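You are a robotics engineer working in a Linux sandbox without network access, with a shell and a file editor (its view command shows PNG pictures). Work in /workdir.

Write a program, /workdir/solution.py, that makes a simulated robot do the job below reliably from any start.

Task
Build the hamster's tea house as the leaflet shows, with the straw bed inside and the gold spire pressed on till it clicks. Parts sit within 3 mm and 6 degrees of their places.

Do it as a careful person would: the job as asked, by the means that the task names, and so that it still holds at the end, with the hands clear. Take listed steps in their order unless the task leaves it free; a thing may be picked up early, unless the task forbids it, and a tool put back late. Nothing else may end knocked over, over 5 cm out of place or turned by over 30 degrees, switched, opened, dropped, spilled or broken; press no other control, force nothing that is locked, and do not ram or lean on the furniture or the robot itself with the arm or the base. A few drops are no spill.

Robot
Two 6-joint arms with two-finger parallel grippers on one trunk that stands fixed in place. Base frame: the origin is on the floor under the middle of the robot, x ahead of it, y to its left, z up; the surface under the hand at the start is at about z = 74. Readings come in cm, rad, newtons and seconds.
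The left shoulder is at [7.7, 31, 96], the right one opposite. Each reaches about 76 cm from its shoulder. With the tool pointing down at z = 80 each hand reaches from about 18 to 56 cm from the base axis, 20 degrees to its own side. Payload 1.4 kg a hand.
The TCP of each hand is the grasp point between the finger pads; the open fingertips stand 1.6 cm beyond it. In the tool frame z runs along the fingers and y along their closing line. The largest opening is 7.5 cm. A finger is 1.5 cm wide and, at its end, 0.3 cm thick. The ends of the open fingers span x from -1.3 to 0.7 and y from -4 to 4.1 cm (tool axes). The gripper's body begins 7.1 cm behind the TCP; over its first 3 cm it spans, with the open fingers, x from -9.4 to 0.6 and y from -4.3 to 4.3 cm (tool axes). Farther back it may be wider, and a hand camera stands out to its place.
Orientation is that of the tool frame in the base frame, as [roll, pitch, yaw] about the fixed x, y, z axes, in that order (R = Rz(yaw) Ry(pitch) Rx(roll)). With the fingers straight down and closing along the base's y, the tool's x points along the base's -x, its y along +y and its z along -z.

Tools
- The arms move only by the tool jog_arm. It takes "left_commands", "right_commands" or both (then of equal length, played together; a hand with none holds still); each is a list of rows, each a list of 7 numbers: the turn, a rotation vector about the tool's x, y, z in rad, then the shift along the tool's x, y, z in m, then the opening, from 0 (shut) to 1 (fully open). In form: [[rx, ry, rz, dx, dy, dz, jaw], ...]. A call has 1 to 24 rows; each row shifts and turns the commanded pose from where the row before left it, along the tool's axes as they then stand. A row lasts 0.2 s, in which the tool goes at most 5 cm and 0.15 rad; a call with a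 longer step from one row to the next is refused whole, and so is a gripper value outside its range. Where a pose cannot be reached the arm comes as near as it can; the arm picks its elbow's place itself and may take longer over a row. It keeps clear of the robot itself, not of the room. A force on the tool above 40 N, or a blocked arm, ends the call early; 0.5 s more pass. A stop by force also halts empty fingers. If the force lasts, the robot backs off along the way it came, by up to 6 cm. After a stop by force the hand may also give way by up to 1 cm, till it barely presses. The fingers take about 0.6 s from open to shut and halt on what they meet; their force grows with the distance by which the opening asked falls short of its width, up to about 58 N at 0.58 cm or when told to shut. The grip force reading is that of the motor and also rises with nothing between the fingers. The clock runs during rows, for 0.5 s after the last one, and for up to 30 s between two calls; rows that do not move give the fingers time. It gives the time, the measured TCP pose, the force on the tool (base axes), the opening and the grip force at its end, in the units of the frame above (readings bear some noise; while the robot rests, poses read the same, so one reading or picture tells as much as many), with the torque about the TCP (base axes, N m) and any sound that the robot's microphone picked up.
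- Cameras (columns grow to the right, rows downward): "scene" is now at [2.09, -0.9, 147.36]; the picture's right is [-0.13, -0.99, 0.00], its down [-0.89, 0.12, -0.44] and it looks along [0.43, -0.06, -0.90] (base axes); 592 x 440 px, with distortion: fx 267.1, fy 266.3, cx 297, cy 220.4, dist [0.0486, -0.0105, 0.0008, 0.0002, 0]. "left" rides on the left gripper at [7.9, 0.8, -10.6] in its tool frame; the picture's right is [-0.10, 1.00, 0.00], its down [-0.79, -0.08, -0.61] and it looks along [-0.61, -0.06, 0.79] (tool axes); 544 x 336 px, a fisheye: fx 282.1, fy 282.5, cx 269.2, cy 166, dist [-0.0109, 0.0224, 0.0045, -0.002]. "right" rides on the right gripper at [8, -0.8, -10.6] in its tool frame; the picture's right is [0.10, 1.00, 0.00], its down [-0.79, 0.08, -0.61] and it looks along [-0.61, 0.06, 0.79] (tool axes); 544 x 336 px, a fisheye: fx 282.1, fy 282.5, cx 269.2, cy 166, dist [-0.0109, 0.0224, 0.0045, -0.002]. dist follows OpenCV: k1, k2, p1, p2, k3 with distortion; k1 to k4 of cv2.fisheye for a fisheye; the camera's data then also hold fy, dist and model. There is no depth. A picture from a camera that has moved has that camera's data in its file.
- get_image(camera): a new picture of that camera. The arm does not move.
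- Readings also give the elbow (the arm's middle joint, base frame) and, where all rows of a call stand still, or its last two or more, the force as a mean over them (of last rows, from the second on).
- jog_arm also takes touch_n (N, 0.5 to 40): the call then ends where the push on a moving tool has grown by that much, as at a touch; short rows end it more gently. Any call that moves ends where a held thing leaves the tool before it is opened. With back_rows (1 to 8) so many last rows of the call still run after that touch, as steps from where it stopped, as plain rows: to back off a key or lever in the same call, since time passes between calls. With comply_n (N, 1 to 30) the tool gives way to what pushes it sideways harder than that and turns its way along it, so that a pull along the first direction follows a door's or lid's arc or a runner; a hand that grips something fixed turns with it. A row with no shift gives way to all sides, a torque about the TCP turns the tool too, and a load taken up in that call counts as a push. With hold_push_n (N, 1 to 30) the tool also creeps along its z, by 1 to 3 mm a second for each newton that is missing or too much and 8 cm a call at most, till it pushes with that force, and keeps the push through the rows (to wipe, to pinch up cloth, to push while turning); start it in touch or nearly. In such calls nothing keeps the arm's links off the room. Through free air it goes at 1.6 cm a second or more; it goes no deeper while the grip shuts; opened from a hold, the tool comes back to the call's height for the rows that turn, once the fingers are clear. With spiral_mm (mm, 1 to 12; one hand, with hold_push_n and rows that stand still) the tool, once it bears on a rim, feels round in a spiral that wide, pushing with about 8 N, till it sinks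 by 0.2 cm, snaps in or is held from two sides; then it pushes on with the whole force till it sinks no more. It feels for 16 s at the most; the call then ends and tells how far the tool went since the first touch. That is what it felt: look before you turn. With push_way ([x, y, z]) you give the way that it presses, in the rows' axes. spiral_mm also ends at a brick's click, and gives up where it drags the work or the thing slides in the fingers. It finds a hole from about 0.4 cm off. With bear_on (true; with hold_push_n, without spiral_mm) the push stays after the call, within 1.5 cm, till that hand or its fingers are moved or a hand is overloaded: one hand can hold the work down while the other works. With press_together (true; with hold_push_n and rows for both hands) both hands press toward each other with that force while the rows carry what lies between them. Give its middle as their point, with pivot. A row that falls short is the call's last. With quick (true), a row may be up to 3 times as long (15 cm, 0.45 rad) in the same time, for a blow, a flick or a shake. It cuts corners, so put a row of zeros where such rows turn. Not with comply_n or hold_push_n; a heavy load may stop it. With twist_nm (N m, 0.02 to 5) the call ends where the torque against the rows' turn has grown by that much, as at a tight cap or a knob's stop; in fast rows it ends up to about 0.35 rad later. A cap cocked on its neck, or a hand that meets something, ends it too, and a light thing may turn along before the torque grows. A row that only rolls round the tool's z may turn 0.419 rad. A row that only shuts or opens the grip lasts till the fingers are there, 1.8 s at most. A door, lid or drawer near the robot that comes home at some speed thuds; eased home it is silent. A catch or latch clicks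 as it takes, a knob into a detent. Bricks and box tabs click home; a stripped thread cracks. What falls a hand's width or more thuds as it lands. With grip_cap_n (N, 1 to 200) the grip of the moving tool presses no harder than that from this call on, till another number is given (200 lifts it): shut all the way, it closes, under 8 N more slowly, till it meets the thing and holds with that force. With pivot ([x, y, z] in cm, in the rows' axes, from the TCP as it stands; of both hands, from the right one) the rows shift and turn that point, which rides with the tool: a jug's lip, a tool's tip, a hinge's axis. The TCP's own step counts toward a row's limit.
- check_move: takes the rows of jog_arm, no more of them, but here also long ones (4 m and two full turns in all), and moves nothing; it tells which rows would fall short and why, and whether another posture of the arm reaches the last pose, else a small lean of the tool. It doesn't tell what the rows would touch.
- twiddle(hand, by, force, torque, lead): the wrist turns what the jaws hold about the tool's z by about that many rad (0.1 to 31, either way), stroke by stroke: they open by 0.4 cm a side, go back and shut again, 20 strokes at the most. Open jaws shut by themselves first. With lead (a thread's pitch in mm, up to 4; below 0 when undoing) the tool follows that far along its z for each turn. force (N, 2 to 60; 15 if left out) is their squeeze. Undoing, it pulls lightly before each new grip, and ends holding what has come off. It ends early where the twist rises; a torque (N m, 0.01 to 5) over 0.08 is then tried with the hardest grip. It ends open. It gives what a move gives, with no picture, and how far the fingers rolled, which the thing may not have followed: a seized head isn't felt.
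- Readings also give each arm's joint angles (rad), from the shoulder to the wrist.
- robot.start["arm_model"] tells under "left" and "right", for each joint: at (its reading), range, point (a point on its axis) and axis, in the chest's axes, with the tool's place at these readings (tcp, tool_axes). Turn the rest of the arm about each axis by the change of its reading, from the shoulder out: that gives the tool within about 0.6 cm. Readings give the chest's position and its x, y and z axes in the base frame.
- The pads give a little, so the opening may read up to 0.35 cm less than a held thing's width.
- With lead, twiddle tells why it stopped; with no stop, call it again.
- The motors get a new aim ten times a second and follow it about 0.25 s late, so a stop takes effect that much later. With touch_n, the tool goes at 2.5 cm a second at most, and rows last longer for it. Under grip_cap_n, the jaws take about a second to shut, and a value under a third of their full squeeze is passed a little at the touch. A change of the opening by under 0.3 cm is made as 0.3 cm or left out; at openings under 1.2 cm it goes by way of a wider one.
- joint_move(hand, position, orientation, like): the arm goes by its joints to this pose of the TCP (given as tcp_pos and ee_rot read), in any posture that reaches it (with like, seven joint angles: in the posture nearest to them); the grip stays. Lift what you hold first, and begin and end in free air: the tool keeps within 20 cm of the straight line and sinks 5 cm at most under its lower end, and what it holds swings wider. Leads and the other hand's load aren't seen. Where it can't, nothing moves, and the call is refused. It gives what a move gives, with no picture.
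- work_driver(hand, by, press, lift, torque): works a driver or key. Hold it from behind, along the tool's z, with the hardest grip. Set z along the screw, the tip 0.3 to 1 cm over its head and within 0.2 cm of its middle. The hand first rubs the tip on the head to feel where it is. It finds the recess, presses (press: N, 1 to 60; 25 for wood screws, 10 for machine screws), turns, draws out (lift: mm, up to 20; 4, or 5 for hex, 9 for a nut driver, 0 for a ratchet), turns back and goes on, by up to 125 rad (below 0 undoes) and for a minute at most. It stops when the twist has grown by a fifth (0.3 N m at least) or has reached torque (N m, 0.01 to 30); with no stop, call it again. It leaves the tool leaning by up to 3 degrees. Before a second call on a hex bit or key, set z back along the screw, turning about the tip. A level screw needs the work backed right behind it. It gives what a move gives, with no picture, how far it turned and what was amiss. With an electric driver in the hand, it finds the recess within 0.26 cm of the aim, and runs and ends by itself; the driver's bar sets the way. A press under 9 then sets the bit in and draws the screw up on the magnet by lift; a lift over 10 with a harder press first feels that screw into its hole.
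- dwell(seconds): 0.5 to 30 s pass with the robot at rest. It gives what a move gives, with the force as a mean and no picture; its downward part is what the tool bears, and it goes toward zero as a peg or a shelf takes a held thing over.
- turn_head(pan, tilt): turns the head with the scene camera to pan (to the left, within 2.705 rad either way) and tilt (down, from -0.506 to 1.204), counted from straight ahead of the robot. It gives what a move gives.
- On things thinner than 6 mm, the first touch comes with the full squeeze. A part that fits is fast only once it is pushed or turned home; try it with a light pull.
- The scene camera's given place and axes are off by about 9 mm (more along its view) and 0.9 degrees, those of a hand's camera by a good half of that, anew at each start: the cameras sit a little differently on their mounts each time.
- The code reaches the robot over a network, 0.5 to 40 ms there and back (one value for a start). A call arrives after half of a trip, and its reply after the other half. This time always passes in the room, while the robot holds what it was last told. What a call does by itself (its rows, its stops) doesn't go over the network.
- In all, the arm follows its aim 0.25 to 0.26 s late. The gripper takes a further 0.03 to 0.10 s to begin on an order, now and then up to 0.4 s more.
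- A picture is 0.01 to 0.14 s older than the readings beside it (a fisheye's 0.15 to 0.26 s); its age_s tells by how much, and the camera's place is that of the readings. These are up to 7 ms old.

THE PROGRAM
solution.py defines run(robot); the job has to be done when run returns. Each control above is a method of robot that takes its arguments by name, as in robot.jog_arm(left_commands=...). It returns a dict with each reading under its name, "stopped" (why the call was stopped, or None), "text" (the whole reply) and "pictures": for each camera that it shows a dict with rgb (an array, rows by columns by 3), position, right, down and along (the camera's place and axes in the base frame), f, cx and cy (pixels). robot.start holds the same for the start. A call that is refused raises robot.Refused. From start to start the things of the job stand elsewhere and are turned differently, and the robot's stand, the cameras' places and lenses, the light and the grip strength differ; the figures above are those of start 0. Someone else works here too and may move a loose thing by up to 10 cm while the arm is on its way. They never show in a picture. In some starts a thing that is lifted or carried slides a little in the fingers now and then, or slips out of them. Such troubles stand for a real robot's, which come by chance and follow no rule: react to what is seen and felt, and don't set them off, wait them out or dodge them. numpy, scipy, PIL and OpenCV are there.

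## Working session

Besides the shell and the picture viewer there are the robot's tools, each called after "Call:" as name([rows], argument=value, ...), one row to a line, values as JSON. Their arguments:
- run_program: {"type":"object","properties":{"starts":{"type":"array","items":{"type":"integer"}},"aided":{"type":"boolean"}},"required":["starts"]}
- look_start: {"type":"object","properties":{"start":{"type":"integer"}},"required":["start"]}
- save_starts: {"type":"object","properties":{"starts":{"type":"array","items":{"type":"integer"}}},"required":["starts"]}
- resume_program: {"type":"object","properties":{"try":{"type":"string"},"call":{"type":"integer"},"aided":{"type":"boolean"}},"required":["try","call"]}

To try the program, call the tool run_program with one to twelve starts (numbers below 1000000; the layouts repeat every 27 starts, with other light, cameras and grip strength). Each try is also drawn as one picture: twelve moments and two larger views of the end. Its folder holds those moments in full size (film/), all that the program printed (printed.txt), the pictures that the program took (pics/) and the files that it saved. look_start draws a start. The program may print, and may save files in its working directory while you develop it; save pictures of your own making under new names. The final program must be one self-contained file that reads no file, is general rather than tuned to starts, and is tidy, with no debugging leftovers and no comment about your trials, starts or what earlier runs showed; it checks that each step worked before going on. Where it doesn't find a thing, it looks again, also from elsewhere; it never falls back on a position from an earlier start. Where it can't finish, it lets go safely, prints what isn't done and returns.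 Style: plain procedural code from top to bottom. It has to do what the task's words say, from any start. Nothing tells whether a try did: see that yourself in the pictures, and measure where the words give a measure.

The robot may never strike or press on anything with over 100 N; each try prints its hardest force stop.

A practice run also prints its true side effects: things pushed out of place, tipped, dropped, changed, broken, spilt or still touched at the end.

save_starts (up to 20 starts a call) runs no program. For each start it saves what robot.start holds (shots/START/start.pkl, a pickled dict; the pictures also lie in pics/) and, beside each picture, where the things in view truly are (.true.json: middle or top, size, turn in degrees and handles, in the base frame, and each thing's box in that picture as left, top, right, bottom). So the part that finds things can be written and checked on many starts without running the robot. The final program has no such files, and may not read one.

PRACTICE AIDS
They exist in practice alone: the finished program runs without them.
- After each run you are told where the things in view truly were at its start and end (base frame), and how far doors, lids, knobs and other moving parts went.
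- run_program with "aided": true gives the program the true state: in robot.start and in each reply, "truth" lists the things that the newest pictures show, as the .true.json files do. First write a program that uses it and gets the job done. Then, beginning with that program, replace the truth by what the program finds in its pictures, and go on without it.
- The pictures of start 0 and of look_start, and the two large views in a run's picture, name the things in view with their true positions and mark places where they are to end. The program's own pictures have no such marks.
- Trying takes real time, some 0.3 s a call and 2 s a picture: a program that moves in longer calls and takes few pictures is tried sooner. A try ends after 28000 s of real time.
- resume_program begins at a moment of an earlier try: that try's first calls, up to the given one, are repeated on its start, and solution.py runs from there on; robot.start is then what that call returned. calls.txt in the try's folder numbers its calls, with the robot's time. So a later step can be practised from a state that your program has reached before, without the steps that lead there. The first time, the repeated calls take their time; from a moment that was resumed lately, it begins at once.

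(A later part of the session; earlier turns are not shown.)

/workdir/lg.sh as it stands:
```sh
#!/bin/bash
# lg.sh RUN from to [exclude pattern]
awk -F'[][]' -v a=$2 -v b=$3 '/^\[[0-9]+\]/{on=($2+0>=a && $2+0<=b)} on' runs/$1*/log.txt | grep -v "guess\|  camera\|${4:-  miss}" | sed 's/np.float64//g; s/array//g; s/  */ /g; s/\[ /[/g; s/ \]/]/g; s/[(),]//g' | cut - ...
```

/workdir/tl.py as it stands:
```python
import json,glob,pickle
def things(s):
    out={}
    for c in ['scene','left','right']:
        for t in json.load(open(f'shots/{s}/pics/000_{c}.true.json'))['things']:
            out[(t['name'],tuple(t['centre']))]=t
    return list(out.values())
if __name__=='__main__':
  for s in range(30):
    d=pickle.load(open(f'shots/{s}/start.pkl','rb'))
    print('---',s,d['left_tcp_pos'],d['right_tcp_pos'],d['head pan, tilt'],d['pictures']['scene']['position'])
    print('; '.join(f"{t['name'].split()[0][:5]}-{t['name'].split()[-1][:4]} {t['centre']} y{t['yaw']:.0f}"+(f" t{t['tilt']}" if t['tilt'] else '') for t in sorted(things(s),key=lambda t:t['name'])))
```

```bash
cd /workdir && ./lg.sh 024_start60 0 330 'miss \|widen\|follow' 190 | head -120
```

```text
[9] board 0.52 0.81 t [37.5 -7. 75.7] r [0. 0. 0.]
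[10] leaflet 0.98 t [20.74 3.45 -1.7] r [0. -0. 8.4]
[10] find wide roof 0.79 t [5.62 -19.54 1.] r [-0.1 0.1 -179.9]
[10] find pointed roof 0.76 t [-10.82 -14.03 0.] r [0.1 -0.2 10.5]
[10] find storey 0.72 t [5.69 -36.09 -0.] r [0.1 0.1 38.1]
[10] find bed 0.53 t [-15.23 32.19 -0.09] r [-14.4 -25.6 60.4]
[10] find spire 0.00 t [0. 0. -50.] r [0. 0. 0.]
[14] mount left 0.85 [0.11 -0.21 -0.35 0. -0. 0.]
[16] look ['left' 0.86 [0.94 1.77 -0.2  1.19 -0.18 -6.13]]
[21] mount right 0.89 [0.22 -0.39 0.14 0. -0. -0.01]
[23] look ['right' 0.83 [0.47 1.8  0.06 -1.43 -2.95 2.06]]
[24] ===== surveyed robot t 41.70 real 46.44 cpu 6.21
[25] find spire 0.00 t [0. 0. -50.] r [0. 0. 0.]
[31] look ['left' 0.95 [0.17 0.28 -0.1  0.2  0.07 0.14]]
[31] find spire 0.64 t [18.04 -25.41 -0.96] r [-97.8 45.3 97.7]
[36] look ['right' 0.91 [-0.64 -0.06 -0.08 0.2  0.1  0.]]
[36] find spire 0.66 t [17.73 -24.8 -0.68] r [-98.8 2.8 147.2]
[36] hemmed in spire False
[36] hemmed in pointed roof False
[36] hemmed in storey False
[36] ===== step 0 bed robot t 60.50 real 67.23 cpu 9.26
[40] find bed 0.52 t [-15.25 32.15 -0.1] r [-14.5 -25.5 58.8]
[45] look ['left' 0.86 [0.09 -0.29 0.06 -0.61 -0.38 0.14]]
[45] find bed 0.78 t [-15.16 32.34 -0.08] r [-10.2 -28.9 40.2]
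[45] plan left 6.92 open 0.70 lean 0.00 t [-13.66 32.37 2.6] r [127.3 127.3 0.] to t [-15.16 32.34 -0.08] r [-10.2 -28.9 40.2] 
[50] look ['left' 0.89 [-0.07 -0.06 -0.05 -0.04 0.6  -0.19]]
[50] part bed 0.96 [0. -0.01 -0.08 -0.04 1.2 -0.45] t [-15.17 32.32 -0.17] r [-9.9 -27.6 39.9]
[50] find bed 0.86 t [-15.18 32.31 -0.2] r [-9.7 -27.5 39.7]
[53] look ['left' 0.9 [-0.02 0.21 -0.03 0.17 0.25 0.43]]
[53] part bed 0.94 [-0.01 -0.01 -0. -0.25 -0.07 -0.01] t [-15.19 32.3 -0.21] r [-9.9 -27.5 39.8]
[67] astride [0.19 -0.12 -0.25 -0.01 -0.03 -0.01] [0.1 -1.1 2.0]
[72] drawn [0.14 -0.18 -0.24 -0.02 -0.03 -0.01] [-0.4 -1.4 4.0]
[77] drawn [0.07 -0.21 -0.25 -0.02 -0.03 -0.01] [-1.1 -0.5 4.3]
[82] drawn [-0.3 -0.34 -0.23 -0.04 -0.02 -0.01] [-0.9 0.2 6.1]
[87] drawn [-0.37 -0.39 -0.24 -0.04 -0.01 -0.01] [-1.4 0.5 5.9]
[92] drawn [-1.09 -0.49 -0.24 -0.05 0.02 0.] [-0.2 -1.1 4.1]
[97] look ['left' 0.88 [0.16 -0.26 0.12 -0.32 -0.42 -0.34]]
[97] part bed 0.90 [-1.18 0.03 0.08 -0.76 -1.17 0.34] t [-15.1 32.36 -0.13] r [-11. -28.4 40.2]
[97] find bed 0.83 t [-15.09 32.31 -0.16] r [-12.4 -28.8 41.1]
[99] find bed 0.53 t [-15.16 32.28 -0.09] r [-14.5 -25.4 59.1]
[104] look ['left' 0.85 [-0.12 0.03 -0.1  0.22 0.12 -0.07]]
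[104] find bed 0.78 t [-15.12 32.42 -0.07] r [-7.9 -28.1 39.7]
[104] plan left 7.06 open 0.70 lean 0.00 t [-13.63 32.54 2.6] r [-127.3 -127.3 0.] to t [-15.12 32.42 -0.07] r [-7.9 -28.1 39.7] 
[109] look ['left' 0.88 [-0.07 -0.04 -0.02 -0.07 0.06 -0.09]]
[109] part bed 0.94 [-0. -0.02 -0.07 -1.5 -0.54 -0.64] t [-15.12 32.39 -0.14] r [-9.7 -28.1 39.5]
[109] find bed 0.84 t [-15.12 32.38 -0.16] r [-9.9 -28.1 39.6]
[112] look ['left' 0.85 [-0.01 0.2  -0.03 0.21 0.24 0.52]]
[112] part bed 0.94 [0. -0.01 0. -0.19 -0.12 0.02] t [-15.12 32.37 -0.16] r [-10.1 -28.1 39.6]
[127] astride [0.13 -0.13 -0.12 -0.01 -0.03 -0.] [1.3 -0.8 1.5]
[132] drawn [0.08 -0.2 -0.12 -0.02 -0.03 -0.] [1.0 -2.2 3.8]
[137] drawn [-0.25 -0.26 -0.11 -0.03 -0.02 -0.01] [-0.1 0.4 1.2]
[142] drawn [-0.79 -0.24 -0.12 -0.03 -0.01 -0.01] [0.3 -1.3 1.4]
[147] drawn [-0.83 -0.3 -0.13 -0.04 -0.01 -0.01] [0.9 -1.7 3.3]
[152] drawn [-1.44 -0.36 -0.11 -0.05 0.01 -0.01] [-0.9 -0.6 3.0]
[157] look ['left' 0.9 [0.16 -0.25 0.14 -0.29 -0.41 -0.4]]
[157] part bed 0.90 [-1.54 -0.06 -0.12 -1.47 3. 2.42] t [-15.43 32.4 -0.29] r [-9.9 -25. 42.5]
[157] find bed 0.85 t [-15.43 32.32 -0.37] r [-11.1 -25.1 43.2]
[159] find bed 0.48 t [-15.67 32.11 -0.2] r [-12.3 -22.1 59.5]
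[164] look ['left' 0.88 [-0.09 0.01 -0.16 0.1  0.37 -0.05]]
[164] find bed 0.75 t [-15.44 32.43 -0.22] r [-10.2 -25.8 42.8]
[164] plan left 7.21 open 0.70 lean 0.00 t [-13.94 32.44 2.6] r [127.3 127.3 0.] to t [-15.44 32.43 -0.22] r [-10.2 -25.8 42.8] 
[169] look ['left' 0.88 [-0.08 0.08 -0.06 0.19 0.21 -0.05]]
[169] part bed 0.96 [0.01 -0.01 -0.04 0.65 1. -0.42] t [-15.44 32.43 -0.27] r [-9.3 -25. 42.3]
[169] find bed 0.83 t [-15.45 32.42 -0.3] r [-9.2 -24.9 42.2]
[172] look ['left' 0.92 [0.06 -0.02 0.08 -0.05 -0.17 0.04]]
[172] part bed 0.94 [-0.01 -0.02 -0.04 -0.4 -0.09 0.06] t [-15.46 32.39 -0.34] r [-9.6 -24.8 42.4]
[186] astride [-0.04 -0.01 -0.26 -0.04 -0.04 0.] [1.6 -0.2 1.3]
[191] drawn [-0.13 0.04 -0.19 -0.02 0. 0.] [-0.8 0.8 3.7]
[196] drawn [-0.12 -0.15 -0.22 -0.03 -0. 0.] [-0.1 -0.6 4.4]
[201] drawn [-0.44 -0.29 -0.25 -0.04 0.01 0.] [0.2 -0.2 3.2]
[206] drawn [-0.71 -0.31 -0.24 -0.05 0.02 0.] [-0.4 0.7 6.1]
[211] drawn [-1.36 -0.38 -0.15 0. 0.02 0.] [0.0 0.1 1.6]
[216] look ['left' 0.87 [0.2  -0.06 0.14 -0.28 -0.42 0.19]]
[216] part bed 0.74 [-0.97 -0.4 0.16 -0.2 0.76 -0.07] t [-15.17 31.99 -0.18] r [-9.5 -24. 42.4]
[216] find bed 0.86 t [-15.58 32.48 -0.36] r [-9.7 -24.1 42.6]
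[218] find bed 0.55 t [-15.44 32.43 -0.18] r [-9.4 -22.6 43.3]
[223] look ['left' 0.83 [-0.14 0.02 -0.09 0.08 0.28 -0.02]]
[223] find bed 0.74 t [-15.6 32.56 -0.18] r [-8.2 -25.5 42.4]
[223] plan left 10.73 open 0.70 lean 11.46 t [-14.18 32.36 2.57] r [-103.9 135.3 10.4] to t [-15.6 32.56 -0.18] r [-8.2 -25.5 42.4] 
[229] look ['left' 0.82 [-0.15 0.15 0.07 -0.04 0.22 0.42]]
[229] part bed 0.88 [0.04 -0.01 -0.17 -1.06 1.28 -0.21] t [-15.57 32.55 -0.36] r [-8.8 -23.8 42.5]
[229] find bed 0.81 t [-15.57 32.56 -0.37] r [-8.7 -24. 42.5]
[232] look ['left' 0.81 [0.01 0.01 -0.03 -0.01 0.07 -0.08]]
[232] part bed 0.84 [-0.01 -0.05 0.07 -0.92 0.8 -0.39] t [-15.59 32.49 -0.3] r [-9.3 -22.9 42.4]
[255] astride [-0.27 0.08 -0.36 -0.02 -0.03 -0.] [1.2 -0.4 0.6]
[260] drawn [-0.47 0.14 -0.32 -0.01 0.01 0.] [-0.4 0.2 4.8]
[265] drawn [-0.4 0.11 -0.28 -0.02 -0.03 0.01] [1.0 -0.6 3.1]
[270] drawn [-0.47 0.1 -0.31 -0.03 -0.04 0.01] [2.8 -0.2 1.8]
[275] drawn [-0.58 0.09 -0.26 -0.03 -0.03 0.01] [-0.3 -0.2 7.2]
[280] drawn [-0.65 0.1 -0.26 -0.03 -0.03 0.01] [-0.7 0.5 5.7]
[285] look ['left' 0.77 [0.17 -0.12 0.15 -0.11 -0.4  -0.1]]
[285] part bed 0.85 [-1.99 -0.05 -0.3 -0.11 3.45 2.25] t [-16.35 32.53 -0.61] r [-7.7 -19.7 44.8]
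[285] find bed 0.75 t [-16.35 32.54 -0.61] r [-7.6 -20. 44.8]
[285] TROUBLE the bed cannot be drawn clear
[287] find bed 0.47 t [-15.99 32.1 -0.39] r [-7.8 -19. 44.4]
[292] look ['left' 0.7 [-0.13 0.02 -0.21 -0.01 0.4  -0.16]]
[292] find bed 0.79 t [-16.38 32.51 -0.54] r [-9.1 -20.7 44.8]
[292] plan left 9.31 open 0.70 lean 0.00 t [-14.88 32.49 2.6] r [-109.6 142.8 -0.] to t [-16.38 32.51 -0.54] r [-9.1 -20.7 44.8] 
[298] look ['left' 0.77 [0.01 -0.04 0.07 0.05 -0.1  0.19]]
[298] part bed 0.81 [0.04 -0.01 -0.06 0.47 1.3 -0.07] t [-16.36 32.5 -0.6] r [-8.1 -19.7 44.7]
[298] find bed 0.79 t [-16.35 32.53 -0.63] r [-7.6 -20.7 44.8]
[301] look ['left' 0.86 [-0.07 -0.06 -0.03 0.07 0.17 -0.34]]
[301] part bed 0.83 [0. -0.03 0.03 -0.8 0.92 -0.3] t [-16.36 32.5 -0.6] r [-8.1 -19.5 44.7]
[307] STOP left stopped in row 2 left hand: the force on the tool passed its limit at 40 N the readings are from after the stop; the commanded pose is now the measured one []
[308] TROUBLE the arm was stopped
[310] find bed 0.52 t [-15.76 31.99 -0.49] r [-34.4 -5.6 165.5]
[315] look ['left' 0.85 [0.06 0.02 -0.05 0.03 -0.05 0.04]]
[315] find bed 0.74 t [-16.82 32.41 -0.68] r [-10.5 -21.3 46.6]
[315] plan left 11.04 open 0.70 lean 11.46 t [-15.24 32.64 2.57] r [103.9 -135.3 10.4] to t [-16.82 32.41 -0.68] r [-10.5 -21.3 46.6] 
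[321] look ['left' 0.81 [0.03 -0.05 0.08 -0.21 -0.03 0.32]]
[321] part bed 0.81 [0. -0.01 -0.09 0.86 2.77 -0.33] t [-16.84 32.41 -0.77] r [-8.6 -19. 46.2]
[321] find bed 0.79 t [-16.84 32.43 -0.78] r [-7.9 -19.6 46.3]
[324] look ['left' 0.79 [0.29 -0.04 0.06 0.04 -0.41 -0.24]]
[324] part bed 0.86 [-0. -0.02 -0. -0.48 0.28 -0.04] t [-16.85 32.4 -0.78] r [-8.2 -19.1 46.4]
```

```bash
cd /workdir && ls runs/024_start60 | head -30; ls runs/024_start60/pics | head -20; cat src/p3_kit.py; cat ov.py zm.py
```

```text
calls.txt
ck_0024.pkl
ck_0036.pkl
ck_0746.pkl
film
film.png
log.txt
looks.pkl
o_0010_scene0.jpg
o_0014_mount0.jpg
o_0014_mount1.jpg
o_0016_0.jpg
o_0021_mount0.jpg
o_0021_mount1.jpg
o_0023_0.jpg
o_0031_0.jpg
o_0036_0.jpg
o_0045_0.jpg
o_0050_0.jpg
o_0053_0.jpg
o_0097_0.jpg
o_0104_0.jpg
o_0109_0.jpg
o_0112_0.jpg
o_0157_0.jpg
o_0164_0.jpg
o_0169_0.jpg
o_0172_0.jpg
o_0216_0.jpg
o_0223_0.jpg
000_left.json
000_left.png
000_right.json
000_right.png
000_scene.json
000_scene.png
011_scene.json
011_scene.png
012_scene.json
012_scene.png
017_left.json
017_left.png
019_left.json
019_left.png
026_right.json
026_right.png
028_right.json
028_right.png
031_scene.json
031_scene.png
# ---------------------------------------------------------------- the kit

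SIGNS = (-1, 1)
MAT, TABLE_TOP, MAT_HEIGHT = (15.0, 39.0), -1.7, 75.7
POST_HOLDERS = [(11.8, 18 + 5.8 * k, 1.0) for k in range(4)]
PAPER_HOLDER, DOOR_HOLDER = (5.2, 30, 0), (-0.8, 21.5, 0)
WINDOW_HOLDERS, RAIL_HOLDERS = [(-8.2, 22.5, 0), (-8.2, 33.5, 0)], [(-2.5, -32.5, 0), (-8, -32.5, 0)]
FRONT, MIDDLE, BACK, SIDE, VERANDA, DECK = -2.7, 1.5, 5.7, 5.4, -6.7, 1.2


def hole(half, z, at):
    return stack((half, half, z - 0.01), (half, half, z + 0.003), at=at), DARK


def board_model():
    """The mat with the floor's jig and the parts' holders."""
    pieces = [(box(-MAT[0], MAT[0], -MAT[1], MAT[1], TABLE_TOP, 0), GREEN)]
    slots = ([(at, 4.2, 0.24) for at in (PAPER_HOLDER, DOOR_HOLDER)] + [(at, 2.5, 0.24) for at in WINDOW_HOLDERS]
             + [(at, 2.3, 0.35) for at in RAIL_HOLDERS])
    for s in SIGNS:
        pieces += [(box(s * 7.76, s * 8.94, -2.4, 2.4, 0, 1), WOOD), (box(-2.4, 2.4, s * 7.66, s * 8.84, 0, 1), WOOD)]
        for (x, y, _), half, gap in slots:
            pieces.append((box(x + s * gap, x + s * (gap + 0.5), y - half, y + half, 0, 1.07), WOOD))
    for at in POST_HOLDERS:
        pieces += [(stack((1.3, 1.3, 0), (1.3, 1.3, 0.96), at=at), WOOD), hole(0.5, 0.96, at)]
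    return shape(pieces)


def floor_model():
    pieces = [(box(-7.7, 7.7, -7.6, 7.6, 0, DECK), (DARK, DARK, WOOD))]
    for s in SIGNS:
        pieces += [hole(0.51, DECK, (x, s * SIDE)) for x in (FRONT, BACK)]
        pieces += [hole(0.32, DECK, (VERANDA, s * y)) for y in (3.3, 6.7)]
        pieces += [(box(MIDDLE + s * 2.3, MIDDLE + s * 2.7, -3.3, 3.3, DECK, 1.5), WOOD),
                   (box(MIDDLE - 2.3, MIDDLE + 2.3, s * 2.9, s * 3.3, DECK, 1.5), WOOD)]
    return shape(pieces)


def post_model():
    """A post stands on its shoulder, at z = 0."""
    corner = np.vstack([box(0.23, 0.9, 0.23, 0.9, 0, 6.9), box(0.37, 0.9, 0.37, 0.9, 6.9, 7.2)[1::2]])
    return shape([(corner * [i, j, 1], RED) for i in SIGNS for j in SIGNS]
                 + [(stack((0.5, 0.5, 0), (0.5, 0.5, 6.9), (0.36, 0.36, 7.2)), (ANY, ANY, RED)),
                    (lathe((0.3, 7.2), (0.3, 8.05), (0.18, 8.2)), WOOD),
                    (stack((0.46, 0.46, 0), (0.46, 0.46, -0.8), (0.3, 0.3, -1)), WOOD)])


def wall_model(half):
    return shape([(box(-0.18, 0.18, -half, half, 0, 7.1), (WOOD, BROWN, BROWN))])


def rail_model():
    return shape([(box(-0.3, 0.3, -2.3, 2.3, 2.83, 3.6), RED), (box(-0.18, 0.18, -1.4, 1.4, 1.7, 2.1), RED)]
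                 + [(stack((0.3, 0.3, 0), (0.3, 0.3, 2.83), at=(0, 1.7 * s)), RED) for s in SIGNS])


def wide_roof_model():
    return shape([(stack((6.9, 8.1, 0), (6.9, 8.1, 0.4), (5.4, 6.6, 1.2)), GREY),
                  (stack((2, 2, 1.2), (2, 2, 2.6), (1.8, 1.8, 2.9)), WOOD)]
                 + [(lathe((0.36, 1.19), (0.36, 1.203), at=(4.2 * i, SIDE * j), n=8), DARK) for i in SIGNS for j in SIGNS])


def storey_model():
    walls = [(box(2.04, 2.5, -2.5, 2.5, 0, 3.6) @ rz(k * np.pi / 2), RED) for k in range(4)]
    panes = [(box(2.49, 2.51, s * 0.14, s * 1.57, 0.88, 2.72) @ rz(k * np.pi / 2), ANY) for k in range(4) for s in SIGNS]
    return shape(walls + panes)


def top_roof_model():
    return shape([(stack((1.8, 1.8, 0), (2, 2, 0.2), (2, 2, 0.8)), ANY),
                  (stack((4.2, 4.2, 0.8), (4.2, 4.2, 1.1), (1.08, 1.08, 2.8)), GREY),
                  (lathe((0.92, 2.8), (0.92, 4.2)), RED), (lathe((0.31, 4.2), (0.31, 4.95), (0.2, 5.1)), WOOD)])


def spire_model():
    return shape([(lathe((0.75, 0), (0.75, 1.15), (0.43, 2.16), (0.03, 3.2)), GOLD)])


def bed_model():
    return shape([(box(-1.73, 1.73, -2.8, 2.8, 0.22, 1.2), STRAW), (stack((2, 2.6, 0), (2.2, 2.8, 0.22)), ANY)]
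                 + [(box(1.73 * s, 2.22 * s, -2.8, 2.8, 0.22, 1.2), MOSS) for s in SIGNS])


def holds_of(grips):
    """All ways for the tool to point at the grips: its turns in the part's frame, with each grip's point, width and dislike."""
    holds = []
    for point, axis, width, dislike in grips:
        for closing in (axis, -axis):
            for angle in np.radians(np.arange(0, 360, 7.5)):
                along = rotm(closing * angle) @ (X if axis[2] else -Z)
                holds.append((np.array([np.cross(closing, along), closing, along]).T, point, width, dislike))
    return [np.array(column, float) for column in zip(*holds)]


def kind(name, model, colour, turns, bites, grips, rests, holders=(), entry=0.0, rocks=0.0, pins=0.0):
    """A sort of part, which looks alike in so many turns about its z and meets a seat first at its own height `entry`.
    A grip is a point, a closing axis, a width and a dislike; the fingertips reach beyond the point by one of the bites.
    A rest is a way to lie on the table, with its number of like turns. Holders are seats where it can wait.
    Let go at a tilt of up to `rocks`, it settles upright. Beside its seat's mouth, `pins` may stand this high."""
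    lo, hi = model['lo'].min(0), model['hi'].max(0)
    return dict(name=name, model=model, colour=colour, turns=turns, bites=bites, holds=holds_of(grips), rests=rests,
                holders=[(np.eye(3), np.array(at, float)) for at in holders], entry=entry * Z, rocks=rocks, pins=pins,
                skin=skin(model, 0.8), sole=skin(model, np.linalg.norm(hi - lo) / 28),
                middle=(lo + hi) / 2, radius=np.linalg.norm(hi - lo) / 2, span=hi[:2].max())


def wall_kind(half):
    grips = [((0, y, 6.2), X, 0.36, abs(y) / 5) for y in np.linspace(1.7 - half, half - 1.7, 5)]
    return kind('wall', wall_model(half), WOOD, 2, (1.2,), grips, [(LYING, 1)],
                [PAPER_HOLDER, DOOR_HOLDER] + WINDOW_HOLDERS, pins=1.0)


UPRIGHT, LYING = np.eye(3), ry(np.pi / 2)
POST_HOLES = [(BACK, -SIDE, DECK), (FRONT, -SIDE, DECK), (BACK, SIDE, DECK), (FRONT, SIDE, DECK)]
BED = kind('bed', bed_model(), STRAW, 2, (0.45, 0.3, 0.15),
           [((0, y, 1.0), X, 4.4, abs(y) / 2) for y in (0, -1.1, 1.1, -2, 2)]
           + [((x, 0, 1.0), Y, 5.6, abs(x) / 2) for x in (0, -0.8, 0.8, -1.5, 1.5)], [(UPRIGHT, 2)])
POST = kind('post', post_model(), RED, 4, (1.5, 0.6), [((0, 0, 5.4), axis, 1.8, 0) for axis in (X, Y)], [(LYING, 1)],
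            POST_HOLDERS + POST_HOLES, entry=-1.0)
LONG_WALL, SHORT_WALL = wall_kind(4.85), wall_kind(3.65)
RAIL = kind('railing', rail_model(), RED, 2, (1.0, 0.6), [((0, 0, 3.2), X, 0.6, 0), ((0, 0, 3.2), Y, 4.6, 2)], [(LYING, 1)],
            RAIL_HOLDERS)
WIDE_ROOF = kind('wide roof', wide_roof_model(), GREY, 2, (0.7, 0.5, 0.3), [((0, 0, 2.3), axis, 4.0, 0) for axis in (X, Y)],
                 [(UPRIGHT, 2)], entry=0.65)
STOREY = kind('storey', storey_model(), RED, 4, (1.2, 0.6), [((0, 0, 2.2), axis, 5.0, 0) for axis in (X, Y)],
              [(UPRIGHT, 4), (LYING, 1)], rocks=0.26)
TOP_ROOF = kind('pointed roof', top_roof_model(), GREY, 4, (0.6, 0.45, 0.3),
                [((0, 0, 3.7), rz(k * np.pi / 8)[0], 1.8, 0) for k in range(8)], [(UPRIGHT, 4)])
SPIRE = kind('spire', spire_model(), GOLD, 12, (0.55, 0.4, 0.25),
             [((0, 0, 0.9), rz(k * np.pi / 6)[1], 1.5, 0) for k in range(6)],
             [(UPRIGHT, 12), (LYING, 1), (ry(1.88), 1)], rocks=0.26)

TABLE = shape([(box(-19, 62, -70, 60, -5, TABLE_TOP), ANY)])
ROOM_WALL = shape([(box(-80, 80, -90, -67, -2, 90), ANY)])
LEAFLET = shape([(np.array([[x + k, y, z] for y in (-21.2, 21.2) for x, z in ((0, 0), (15.1, 26)) for k in (0, 0.3)]), WHITE)])
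HOUSE = shape([(box(FRONT - 1, BACK + 1, -SIDE - 1, SIDE + 1, 0, 18), ANY), (box(-7, MIDDLE + 6.9, -8.1, 8.1, 0, 9), ANY)])
PLATFORM = shape([(box(-30, 17.7, -43, 43, 50, 91.5), ANY)])  # in the robot's frame, with the margin that it keeps


def leaflet_space(half):
    """The space that the leaning leaflet and its stand take up."""
    return shape([(np.array([[x, y, z] for y in (-half, half) for x, z in ((-0.6, 0), (14.5, 27), (25, 27), (25, 0))]), ANY)])


def finger_model(*levels, side):
    """A finger from sections (front x, back x, thickness, z) in the tool's frame, with the jaws shut."""
    sections = [[[x, 0, z], [back, 0, z], [x, side * thick, z], [back, side * thick / 2, z]] for x, back, thick, z in levels]
    return shape([(np.array(a + b), HAND) for a, b in zip(sections, sections[1:])])


FINGER_END = 1.55
FINGERS = [finger_model((0.58, -0.68, 0.27, FINGER_END), (0.74, -2.8, 0.63, -1.41), (1.05, -5.1, 1.82, -5.1), side=s)
           for s in SIGNS]
KNUCKLES = [finger_model((1, -7, 1.9, -5.1), (1, -9.2, 2.3, -5.8), (1, -9.2, 2.3, -6.7), side=s) for s in SIGNS]
WEB = finger_model((-1, -2.1, 0.8, -0.1), (-2, -3.7, 1.4, -1.8), (-3, -5.4, 2, -3), (-4, -9.3, 2.6, -4.5), (-4, -9.3, 2.6, -5.5), side=1)
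PALM = shape([(box(-9.3, 0.6, -4.3, 4.3, -8.7, -6.7), HAND), (lathe((3, -8.7), (3, -19), at=(-4.4, 0), n=8), HAND)])
FINGER_SKIN = np.vstack([skin(FINGERS[1], 0.5), skin(KNUCKLES[1], 1.2), skin(WEB, 0.9)])
PALM_SKIN = skin(PALM, 1.5)


# ov.py RUN scale ncols name[:x0,y0,x1,y1] ...   (names are prefixes after o_; coordinates in the 2x overlay)
import sys,glob,cv2
from show import grid
run=sys.argv[1]; sc=float(sys.argv[2]); ims=[]
for a in sys.argv[4:]:
    n,*c=a.split(':'); num,*rest=n.split('_')
    d=run if '/' in run else glob.glob(f'runs/{run}*')[0]
    for f in sorted(glob.glob(f"{d}/o_{int(num):04d}_{'_'.join(rest)}*.jpg")):
        im=cv2.imread(f)
        if c: x0,y0,x1,y1=map(int,c[0].split(',')); im=im[y0:y1,x0:x1]
        im=cv2.resize(im,None,fx=sc,fy=sc,interpolation=cv2.INTER_AREA if sc<1 else cv2.INTER_CUBIC)
        cv2.putText(im,f.split('o_')[-1][:-4],(5,20),0,0.6,(0,255,255),2); ims.append(im)
grid(ims,int(sys.argv[3]))
# zm.py scale ncols RUN:call:cx,cy,half ...  raw picture crops (coordinates in the 1x turned picture)
from off import *
ims=[]; recs={}
for a in sys.argv[3:]:
    run,n,c=a.split(':'); cx,cy,h=map(int,c.split(','))
    if run not in recs: recs[run]=load_rec(run)
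    (cam,p),=recs[run][int(n)][2]['pictures'].items(); im=cv2.imread(p['file'])
    if cam!='scene': im=im[::-1,::-1]
    im=np.pad(im,((h,h),(h,h),(0,0)))[cy:cy+2*h,cx:cx+2*h]
    im=cv2.resize((255*(im/255.)**0.7).astype('u1'),None,fx=float(sys.argv[1]),fy=float(sys.argv[1]),interpolation=cv2.INTER_CUBIC)
    cv2.putText(im,a,(5,20),0,0.5,(0,255,255),1); ims.append(im)
grid(ims,int(sys.argv[2]))
```

```bash
cd /workdir; ./lg.sh 024_start73 20 430 'miss \|widen\|follow\|lower \| look \|drawn' 170 | head -100
```

```text
[21] mount right 0.86 [-0.14 -0.03 0.28 -0. 0. -0.01]
[24] ===== surveyed robot t 40.70 real 43.09 cpu 5.94
[25] find spire 0.36 t [-15.59 -7.04 -0.66] r [-88. 67.1 43.4]
[30] find spire 0.79 t [-15.95 -7.29 -0.64] r [-77.8 85. 56.8]
[30] hemmed in spire True
[32] find spire 0.39 t [-15.6 -7.03 -0.66] r [-90.1 58.2 33.3]
[37] find spire 0.82 t [-15.97 -7.26 -0.64] r [-76.9 85.5 56.2]
[37] plan right 1.83 open 1.10 lean 11.46 t [-15.94 -6.95 0.98] r [-114.5 127.2 11.5] to t [-15.97 -7.26 -0.64] r [-76.9 85.5 56.2] 
[42] part spire 0.80 [0. -0.04 0. -0.01 -0.01 -0.72] t [-15.99 -7.3 -0.64] r [-76.3 85.8 55.7]
[42] find spire 0.81 t [-15.98 -7.31 -0.64] r [-76.1 86.1 55.5]
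[45] part spire 0.73 [-0.06 -0.01 0. 0.04 0. 1.35] t [-16.01 -7.32 -0.64] r [-77.2 85.3 56.4]
[58] astride [0.03 -0.1 -0.43 0. -0.01 0.] [0.0 0.9 3.4]
[78] part spire 0.60 [0.86 0. 0. 0.01 0.05 4.78] t [-15.71 -7.25 -0.64] r [-81.3 82.7 59.5]
[78] find spire 0.69 t [-15.79 -8. 0.12] r [-92.6 45. 32.9]
[78] plan right 11.91 open 2.70 lean 48.44 t [-16.54 -6.57 0.81] r [-105.2 114.3 -68.2] to t [-13.13 -1.13 0.74] r [-35.2 84.9 35.2] 0.0 0.0
[83] part spire 0.64 [-0.37 0.62 -0.03 1.03 -0.54 -2.75] t [-16.24 -7.38 0.06] r [-90.4 46.3 30.8]
[85] find spire 0.00 t [-16.24 -7.38 0.06] r [-90.4 46.3 30.8]
[90] find spire 0.64 t [-15.83 -7.29 -0.49] r [-93.5 64.7 38.6]
[90] plan right 0.03 open 0.70 lean 0.00 t [-15.77 -6.69 1.23] r [-120.9 133.3 -0.] to t [-15.83 -7.29 -0.49] r [-93.5 64.7 38.6] 
[95] part spire 0.68 [0.01 -0.09 0.18 14.24 2.72 2.67] t [-15.73 -7.48 -0.69] r [-82.4 57.3 48.8]
[95] plan right 0.04 open 0.70 lean 0.00 t [-15.71 -6.83 1.32] r [-125. 129.5 -0.] to t [-15.73 -7.48 -0.69] r [-82.4 57.3 48.8] 
[100] part spire 0.78 [-0.03 -0.09 -0.01 2.39 0.84 0.88] t [-15.73 -7.58 -0.76] r [-80.7 56. 51.1]
[103] part spire 0.38 [0.08 0.57 0.14 0.18 0.48 -0.3] t [-15.66 -7. -0.63] r [-80.2 56.5 51.3]
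[103] find spire 0.40 t [12.5 31.8 0.74] r [-119. 16.1 119.1]
[103] TROUBLE there is no way to grip the spire
[105] find spire 0.00 t [12.5 31.8 0.74] r [-108.1 -13.9 100.6]
[110] find spire 0.00 t [12.5 31.8 0.74] r [-108.1 -13.9 100.6]
[115] find spire 0.42 t [-15. -3.11 1.01] r [109.4 32.5 -55.4]
[120] find spire 0.00 t [12.5 31.8 0.74] r [-108.1 -13.9 100.6]
[125] find spire 0.00 t [12.5 31.8 0.74] r [-108.1 -13.9 100.6]
[130] find spire 0.63 t [-15.73 -7.23 -0.65] r [-78.6 84.4 57.4]
[135] find spire 0.65 t [-15.81 -7.28 -0.49] r [-93.7 64.5 38.6]
[135] plan right 0.03 open 0.70 lean 0.00 t [-15.76 -6.67 1.23] r [-121.1 133.2 -0.] to t [-15.81 -7.28 -0.49] r [-93.7 64.5 38.6] 
[140] part spire 0.57 [0.03 0.01 0.12 6.76 0.67 5.7] t [-15.62 -7.33 -0.55] r [-91.4 57.2 45.8]
[140] find spire 0.68 t [-15.73 -7.52 -0.51] r [-91.7 57.2 46.2]
[140] plan right 0.04 open 0.70 lean 0.00 t [-15.74 -6.89 1.37] r [128.4 -126.2 -0.] to t [-15.73 -7.52 -0.51] r [-91.7 57.2 46.2] 
[145] part spire 0.67 [0.07 -0.1 0.3 7. -0.12 -2.92] t [-15.74 -7.66 -0.41] r [-83.9 55.4 46.7]
[148] part spire 0.29 [0.07 0.41 0.12 -0.94 -0.04 -0.64] t [-15.69 -7.25 -0.26] r [-84.4 56.3 45.9]
[148] find spire 0.64 t [-15.76 -7.49 -0.96] r [-68.3 70. 68.3]
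[148] plan right 0.04 open 0.70 lean 0.00 t [-15.75 -6.84 1.19] r [-125.7 128.8 0.] to t [-15.76 -7.49 -0.96] r [-80.2 47.6 45.7] 
[153] part spire 0.60 [0.02 -0. 0. -0. -0.01 -0.65] t [-15.76 -7.49 -0.96] r [-79.9 48. 45.2]
[156] part spire 0.78 [-0.01 0.01 -0. 0.01 0. -0.54] t [-15.79 -7.48 -0.96] r [-79.6 48.4 44.7]
[184] astride [-0.28 -0.13 -0.37 0.04 -0.02 -0.] [1.0 2.6 2.1]
[204] part spire 0.67 [0.4 0.2 0. -0.05 -0. 0.13] t [-16.08 -7.26 -0.96] r [-79.7 48.3 44.8]
[204] find spire 0.84 t [-16.07 -7.21 -0.64] r [-79.5 83.8 58.1]
[207] find spire 0.40 t [-15.89 -7.18 -0.64] r [-80.4 83.2 58.7]
[212] find spire 0.79 t [-16.04 -7.17 -0.64] r [-80.4 83.3 58.6]
[212] plan right 0.04 open 1.10 lean 0.00 t [-16.02 -6.55 1.02] r [125. -129.6 -0.] to t [-16.04 -7.17 -0.64] r [-80.4 83.3 58.6] 
[217] part spire 0.81 [0. -0.03 0. -0.03 -0.01 -0.57] t [-16.05 -7.2 -0.64] r [-79.9 83.6 58.3]
[217] find spire 0.83 t [-16.06 -7.19 -0.64] r [-79.8 83.7 58.3]
[220] part spire 0.77 [-0.02 -0.01 0. -0.06 0. 0.35] t [-16.07 -7.2 -0.64] r [-80.2 83.5 58.4]
[251] astride [-0.19 -0.01 -0.49 0.02 -0.01 -0.] [-0.6 0.1 2.8]
[271] part spire 0.85 [0.47 -0.12 -0. 0. -0.01 0.76] t [-16.28 -7.3 -0.64] r [-80.8 83.1 58.9]
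[271] find spire 0.83 t [-16.28 -7.3 -0.64] r [-81. 83. 59.]
[273] find spire 0.45 t [-16.28 -7.26 -0.64] r [-82.5 81.9 60.2]
[278] find spire 0.81 t [-16.27 -7.25 -0.64] r [-80.6 83.2 58.8]
[278] plan right 0.04 open 1.40 lean 0.00 t [-16.25 -6.63 0.77] r [-125.2 129.3 0.] to t [-16.27 -7.25 -0.64] r [-80.6 83.2 58.8] 
[283] part spire 0.81 [-0.01 -0.05 0. -0.02 -0.03 -0.36] t [-16.29 -7.3 -0.64] r [-80.3 83.4 58.5]
[283] find spire 0.81 t [-16.28 -7.3 -0.64] r [-79.8 83.7 58.3]
[286] part spire 0.81 [-0.05 -0.01 0. -0.02 0.01 1.6] t [-16.29 -7.31 -0.63] r [-81.2 82.8 59.3]
[306] astride [0.04 -0.07 -0.01 -0.02 -0.03 0.01] [-0.9 0.3 0.2]
[317] part spire 0.00 [0. 0. 0. -0. -0. -0.] t [-16.99 -7.28 -0.63] r [-81.2 82.8 59.3]
[317] find spire 0.43 t [-17.42 -3.75 -1.7] r [0. 0. 14.9]
[317] plan left 0.19 open 3.70 lean 15.01 t [-17.13 -3.67 0.31] r [175.1 22.9 -23.1] to t [-4. 12. 0.] r [0. 0. 150.] 0.0 0.0
[324] part spire 0.00 [0. 0. 0. 0. 0. 0.] t [-17.42 -3.75 -1.7] r [0. 0. 14.9]
[324] find spire 0.00 t [-17.42 -3.75 -1.7] r [0. 0. 14.9]
[327] find spire 0.00 t [-17.42 -3.75 -1.7] r [0. 0. 14.9]
[332] find spire 0.87 t [-18.89 -4.11 -0.64] r [-49.2 99.1 35.9]
[332] plan left 0.58 open 3.70 lean 10.28 t [-18.25 -3.27 0.21] r [156.6 77.8 -14.1] to t [-10.87 10.87 0.74] r [-100.8 41.8 100.8] 0.0 0.0
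[339] part spire 0.88 [-0.05 -0.04 0.01 -0.03 -0.04 -0.14] t [-18.95 -4.15 -0.64] r [-49.1 99.1 35.7]
[342] part spire 0.88 [-0. -0.02 0.01 -0.03 -0.02 0.46] t [-18.94 -4.18 -0.63] r [-49.6 98.9 36.]
[348] gap 1.38 force 30.90
[353] part spire 0.81 [-0.03 -0.04 0.01 0.05 0.72 -0.2] t [-10.62 10.73 2.7] r [-100.5 41.6 100.8]
[365] part spire 0.85 [-0.17 0.11 -0.01 0.02 0.04 0.14] t [-11. 10.98 0.72] r [-100.9 41.6 100.8]
[365] find spire 0.76 t [-11. 10.99 0.72] r [-101. 41.5 101.1]
[365] hemmed in pointed roof False
[365] hemmed in storey False
[365] ===== step 0 bed robot t 586.50 real 933.09 cpu 248.54
[365] plan right 2.24 open 7.50 lean 30.01 t [11. -5.96 2.21] r [-0.2 150. 0.] to t [1.5 0. 1.2] r [0. 0. 0.] 0.3 0
[370] part bed 0.71 [0.02 -0.05 0.03 0.01 0.09 -0.11] t [13.22 -6.01 0.03] r [0. 0.1 0.]
[370] find bed 0.69 t [13.19 -6.01 0.05] r [0. 0.2 0.]
[373] part bed 0.82 [-0.01 0.09 0. -0.14 -0.11 -0.09] t [13.18 -5.92 0.05] r [-0.1 0.1 -0.1]
[380] gap 5.51 force 15.90
[384] watch t [-4.09 21.28 15.82] r [87.1 113.5 -33.5]
[390] part bed 0.80 [-0.2 0.01 0.24 -0.36 0.14 -0.34] t [1.22 0.14 3.06] r [-0.2 1.1 1.6]
[390] line up False 0 [0.43 -0.03 -1.11 0.48 -1.59 -1.62]
[400] part bed 0.90 [-0.02 0. 0.02 -0.06 -0.13 -0.04] t [1.72 0.09 2.06] r [0.4 -0.5 -0.2]
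[400] line up False 1 [-0.06 0.02 -0.11 -0.11 -0. 0.16]
[415] part bed 0.72 [-0.01 0. -0. -0.13 0.17 0.02] t [1.48 -0.08 1.23] r [-0. 0.4 -0.1]
[415] lowered 0.03 [0.02 0.08 -0.03 0.02 -0.42 0.12]
[421] part bed 0.66 [0.01 -0.08 0.02 0.19 0.4 0.36] t [1.51 -0.08 1.22] r [0.2 0.4 0.4]
[421] placed 0.66 [-0.01 0.08 -0.02 -0.19 -0.4 -0.36]
[424] ===== end robot t 672.90 real 1050.52 cpu 257.25
```

```bash
cd /workdir && cat lay.py t8.py off.py build.py; python3 zm.py 2 3 024_start60:67:272,200,100 024_start60:77:272,200,100 024_start60:92:272,200,100 024_start60:45:272,150,100 024_start60:53:272,200,100 024_start60:97:272,200,100
```

```text
from off import *
def stage(s):
    """sets up layout s from the truth; the spire's direction comes from the scene picture"""
    r=Start(s); set_up(r); F=floor_of(s)
    b=find_board(r.start['pictures']['scene']); v=make_view(r.start['pictures']['scene'],'scene',S['scene'])
    set_board((np.eye(3),np.r_[F,75.7]))
    for arm in S['arms']:
        arm['q']=arm['motor']=joints_for(arm,parked(arm))[0]; arm['tool']['R'],arm['tool']['t']=parked(arm)
    S['room'].append(find_leaflet(v))
    out={}
    for k in('wide_roof','top_roof','storey','bed','spire'):
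        p=S['parts'][k][0]; T=None
        for s2 in (s%27,s%27+27):
            if s2<40 and T is None: T=true_of(s2,k)
        if T is None: out[k]=None; continue
        c,yaw,tilt=T; sort=p['kind']; solid=[t for t in S['things'] if t is not p]; p['lost']=False
        under=ground(c,2*sort['radius']+1,solid[:1]); ring=lathe((0.8*sort['radius'],0)); slope=under(c+ring)@ring
        downhill=-unit(slope)*(np.linalg.norm(slope)>sort['radius'])*(tilt>3)
        face=min((f for f,_ in sort['rests']),key=lambda f:abs(degrees_between(Z@f,Z)-tilt))
        lay(p,rz(np.radians(yaw))@face,c,under,downhill); out[k]=(c.round(1),round(yaw),round(tilt),round(degrees_between(p['R'][:,2],Z)))
        if k=='spire':
            old=world(p); m=find_in(v,p)
            if m<0.2 or np.linalg.norm(middle_of(p)-c)>1.5: p['R'],p['t']=old; out[k]+=('?',)
    return F,out
from lay import *
def desc(part,plan): return '%s%d/%d'%(plan['arm']['name'][0],degrees_between((world(part)[0]@plan['hold'][0])[:,2],-Z),degrees_between((plan['seat'][0]@plan['hold'][0])[:,2],-Z))+('d%.1f'%plan['seat'][3] if plan['seat'][3] else '')+('L' if plan['width']==3.2 else '')
def bring(part,seats,base=None):
    global o
    t0=time.time(); o+=' '
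    for hop in range(4):
        plan=plan_move(part,seats,2)
        if plan is None: o+='%s:NONE'%part['kind']['name'][:4]; break
        o+=desc(part,plan); R,t=plan['seat'][:2]
        if 0.9<R[2,2]<.99: R=rotm(np.cross(R[:,2],Z)/np.sin(.26)*.26)@R; t=t*[1,1,0]
        part['R'],part['t']=R,t
        if any(plan['seat'] is x for x in seats): break
        o+='(%.0f)>'%plan['cost']
    if plan and plan['cost']>6: o+='(%.0f)'%plan['cost']
    if time.time()-t0>3: o+='[%ds]'%(time.time()-t0)
    if seats[0][2]: part['R'],part['t']=seats[0][:2]
import off; off.bring=bring; off.locate=lambda p:None
for s in map(int,sys.argv[1:]):
    F,out=stage(s); o='%2d F%s %s'%(s,F,out['spire'] and out['spire'][-1]=='?' and '?' or '')
    for name in ('spire','storey','top_roof'):
        if out[name]: clear_the_way(S['parts'][name][0])
    o+=' |'
    for k in range(15): install(*steps()[k])
    print(o,flush=True)
import sys,pickle,glob,json,time
import build
exec(compile(build.source(),'sol','exec'))
from show import grid
cv2.setNumThreads(1)
DEV['dir']='/workdir/v'; DEV['snaps']=False
class Start:
    class Refused(Exception): pass
    def __init__(s,n): s.start=pickle.load(open(f'shots/{n}/start.pkl','rb'))
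from tl import things as truth_things
def floor_of(s):
    T=truth_things(s)
    for t in T:
        if 'floor' in t['name']: return t['centre'][:2]
    for t in T:
        if 'doorway' in t['name']: return [round(t['centre'][0]+.8,1),round(t['centre'][1]-21.5,1)]
    for t in T:
        if 'paper' in t['name']: return [round(t['centre'][0]-5.2,1),round(t['centre'][1]-30,1)]
    p=[t['centre'] for t in T if 'railing' in t['name']]
    return [round(max(c[0] for c in p)+2.5,1),round(p[0][1]+32.5,1)]
NAMES=dict(bed='straw',wide_roof='wide',storey='storey',top_roof='pointed',spire='spire')
def true_of(s,key):
    F=np.r_[floor_of(s),75.7]
    for t in truth_things(s):
        if NAMES[key] in t['name']: return np.array(t['centre'])-F,t['yaw'],t['tilt']
class Diverged(Exception): pass
def rundir(run): return glob.glob(f'/workdir/runs/{run}*')[0]
def load_rec(run):
    d=rundir(run); rec=pickle.load(open(d+'/rec.pkl','rb'))
    files=sorted(glob.glob(d+'/pics/*.png'),key=lambda f:int(f.split('/')[-1].split('_')[0]))
    first=[f for f in files if f.split('/')[-1].startswith('000_')]; rest_=[f for f in files if f not in first]; k=0
    for n,name,kw,r in rec:
        if isinstance(r,dict):
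            for c,p in r['pictures'].items():
                if name=='start': p['file']=([f for f in first if c in f.split('/')[-1]] or [None])[0]
                elif k<len(rest_):
                    while k<len(rest_)-1 and not (c in rest_[k].split('/')[-1] and np.allclose(json.load(open(rest_[k][:-3]+'json'))['position'],p['position'])): k+=1
                    p['file']=rest_[k]; k+=1
    return {n:(name,kw,r) for n,name,kw,r in rec}
def with_rgb(r):
    r=dict(r); r['pictures']={c:dict(p,rgb=cv2.imread(p['file'])[...,::-1].copy()) for c,p in r['pictures'].items() if p.get('file')}; return r
class Replay:
    class Refused(Exception): pass
    def __init__(s,run,n=0):
        s.rec=load_rec(run); s.start=with_rgb(s.rec[min(s.rec)][2]); DEV['n']=n
    def __getattr__(s,name):
        def call(**k):
            DEV['n']+=1
            if DEV['n'] not in s.rec or s.rec[DEV['n']][0]!=name: raise Diverged(DEV['n'],name)
            r=s.rec[DEV['n']][2]
            if isinstance(r,str): raise s.Refused(r)
            return with_rgb(r)
        return call
def restore(run,n):
    S.clear(); S.update(loads(open(rundir(run)+'/ck_%04d.pkl'%n,'rb').read())); S['robot']=Replay(run,n); return S['robot']
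def view_at(n):
    """the picture of call n on the present state's camera"""
    r=with_rgb(S['robot'].rec[n][2]); c,p=list(r['pictures'].items())[0]
    return make_view(p,c,S['scene'] if c=='scene' else S['arms'][c=='right']['eye'])
import types
def replay(run,n,stop,fn):
    """replays fn from checkpoint n; gives (views,lines) of the snap at call `stop`"""
    restore(run,n); got={}
    class Done(Exception): pass
    def sn(views,lines,label=''):
        if DEV['n']>=stop: got.update(views=views,lines=lines); raise Done
    g=globals(); old=g['snap']; g['snap']=sn
    try: fn()
    except Done: pass
    g['snap']=old
    return got['views'],got['lines']
def wire(im,view,things,sc,col=(0,255,255)):
    for th in things:
        R,t=world(th); m=th['model']
        for a,b in m['points'][m['edges']]:
            p=(project(view,np.linspace(a,b,6)@R.T+t)+.5)*sc-.5
            if view['lens']['model']=='fisheye': p=np.array(im.shape[1::-1])-1-p
            cv2.polylines(im,[np.round(p*16).astype('i4')],False,col,1,cv2.LINE_AA,4)
    return im
def nextstep(): install(*steps()[S['next']])
def pts(make,g): return np.vstack([c for c,_ in make(g)])
def bundle(G,jobs,free,keys,reach=4,sig=.3,spacing=3):
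    allth={id(t):t for j in jobs for t in j[1]}.values()
    L=gather(jobs,free,reach,spacing); cols=np.zeros((len(L['job']),len(keys))); cache={}
    for j,(v,things,wanted) in enumerate(jobs):
        for k,th in enumerate(things):
            m=(L['job']==j)&(L['number']==k)
            if not m.any() or 'make' not in th: continue
            if id(th['make']) not in cache:
                p0=pts(th['make'],G); cache[id(th['make'])]=[(pts(th['make'],{**G,key:G[key]+.01})-p0)/.01 for key in keys]
            e=th['model']['edges'][L['edge'][m]]; s=L['share'][m][:,None]; R=world(th)[0]
            for c,d in enumerate(cache[id(th['make'])]):
                if not d.any(): continue
                D=(d[e[:,0]]*(1-s)+d[e[:,1]]*s)@R.T
                cols[m,c]=((project(v,L['point'][m]+1e-3*D)-L['pixel'][m])*L['normal'][m]).sum(1)*1e3*sig
    L['slopes']=np.hstack([L['slopes'],cols])
    start=np.concatenate([t['step'] for t in free]+[np.zeros(len(keys))])
    step,firm=settle(L,start,np.zeros_like(start),(reach/2,reach/3,reach/3,reach/4))
    for k,t in enumerate(free): set_step(t,(start+step)[6*k:6*k+6])
    sd=np.sqrt(np.diag(np.linalg.inv(firm)))[6*len(free):]*sig
    for c,key in enumerate(keys): G[key]+=step[6*len(free)+c]*sig
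    remake(G,allth)
    print('met',L['met'][L['clear']].mean().round(3),'rms',L['miss'][L['met']].std().round(3),' '.join('%s=%.2f(%.2f)'%(k,G[k],e) for k,e in zip(keys,sd)))
    return L
def remake(G,things):
    sh={}
    for th in things:
        if 'make' in th:
            if id(th['make']) not in sh: sh[id(th['make'])]=shape(th['make'](G))
            th['model']=sh[id(th['make'])]
def collect(run,n,stop,fn=None):
    """replays from checkpoint n; gives frozen (n, views, things) of each look up to call `stop`"""
    restore(run,n); got=[]
    class Done(Exception): pass
    def sn(views,lines,label=''):
        th=[dict(node(*world(t),t['model']),kind=t.get('kind'),fixed=t.get('fixed'),held=t['parent'] is not None) for t in sights()]
        got.append((DEV['n'],[dict(node(*world(v)),lens=v['lens'],rgb=v['rgb'].astype('f2')) for v in views],th))
        if DEV['n']>=stop: raise Done
    g=globals(); old=g['snap']; g['snap']=sn
    try: (fn or nextstep)()
    except (Done,Diverged,Trouble) as e: print(run,n,'ended',DEV['n'],type(e).__name__,e)
    g['snap']=old
    return got
def thaw(v):
    v['rgb']=v['rgb'].astype('f4'); v['maps']=colour_maps(v['rgb']); return v
"""build.py [final] | [resume RUN CALL] [extra files]: makes solution.py from src/"""
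import glob,sys,re,base64
def source(final=False,extra=()):
    out=[]
    for f in sorted(glob.glob('/workdir/src/p*.py')):
        s=open(f).read()
        if final: s=''.join(l for l in s.splitlines(True) if not l.rstrip().endswith('#D'))
        out.append(s.rstrip('\n')+'\n\n\n')
        if not final and 'p1_' in f: out.append(open('/workdir/src/dev.py').read()+'\n\n')
    for f in extra: out.append(open(f).read()+'\n\n')
    return ''.join(out).rstrip('\n')+'\n'
if __name__=='__main__':
    a=sys.argv[1:]
    if a[:1]==['final']: s=source(True)
    elif a[:1]==['resume']:
        ck=glob.glob('runs/%s*/ck_%04d.pkl'%(a[1],int(a[2])))[0]
        s=source(False,a[3:])+"\nDEV['resume'] = %r; DEV['n'] = %d\n"%(base64.b64encode(open(ck,'rb').read()),int(a[2]))
    else: s=source(False,a)
    open('solution.py','w').write(s); compile(s,'solution.py','exec'); print(len(s.splitlines()),'lines')Traceback (most recent call last):
  File "/workdir/zm.py", line 7, in <module>
    (cam,p),=recs[run][int(n)][2]['pictures'].items(); im=cv2.imread(p['file'])
    ^^^^^^^^
ValueError: not enough values to unpack (expected 1, got 0)
```

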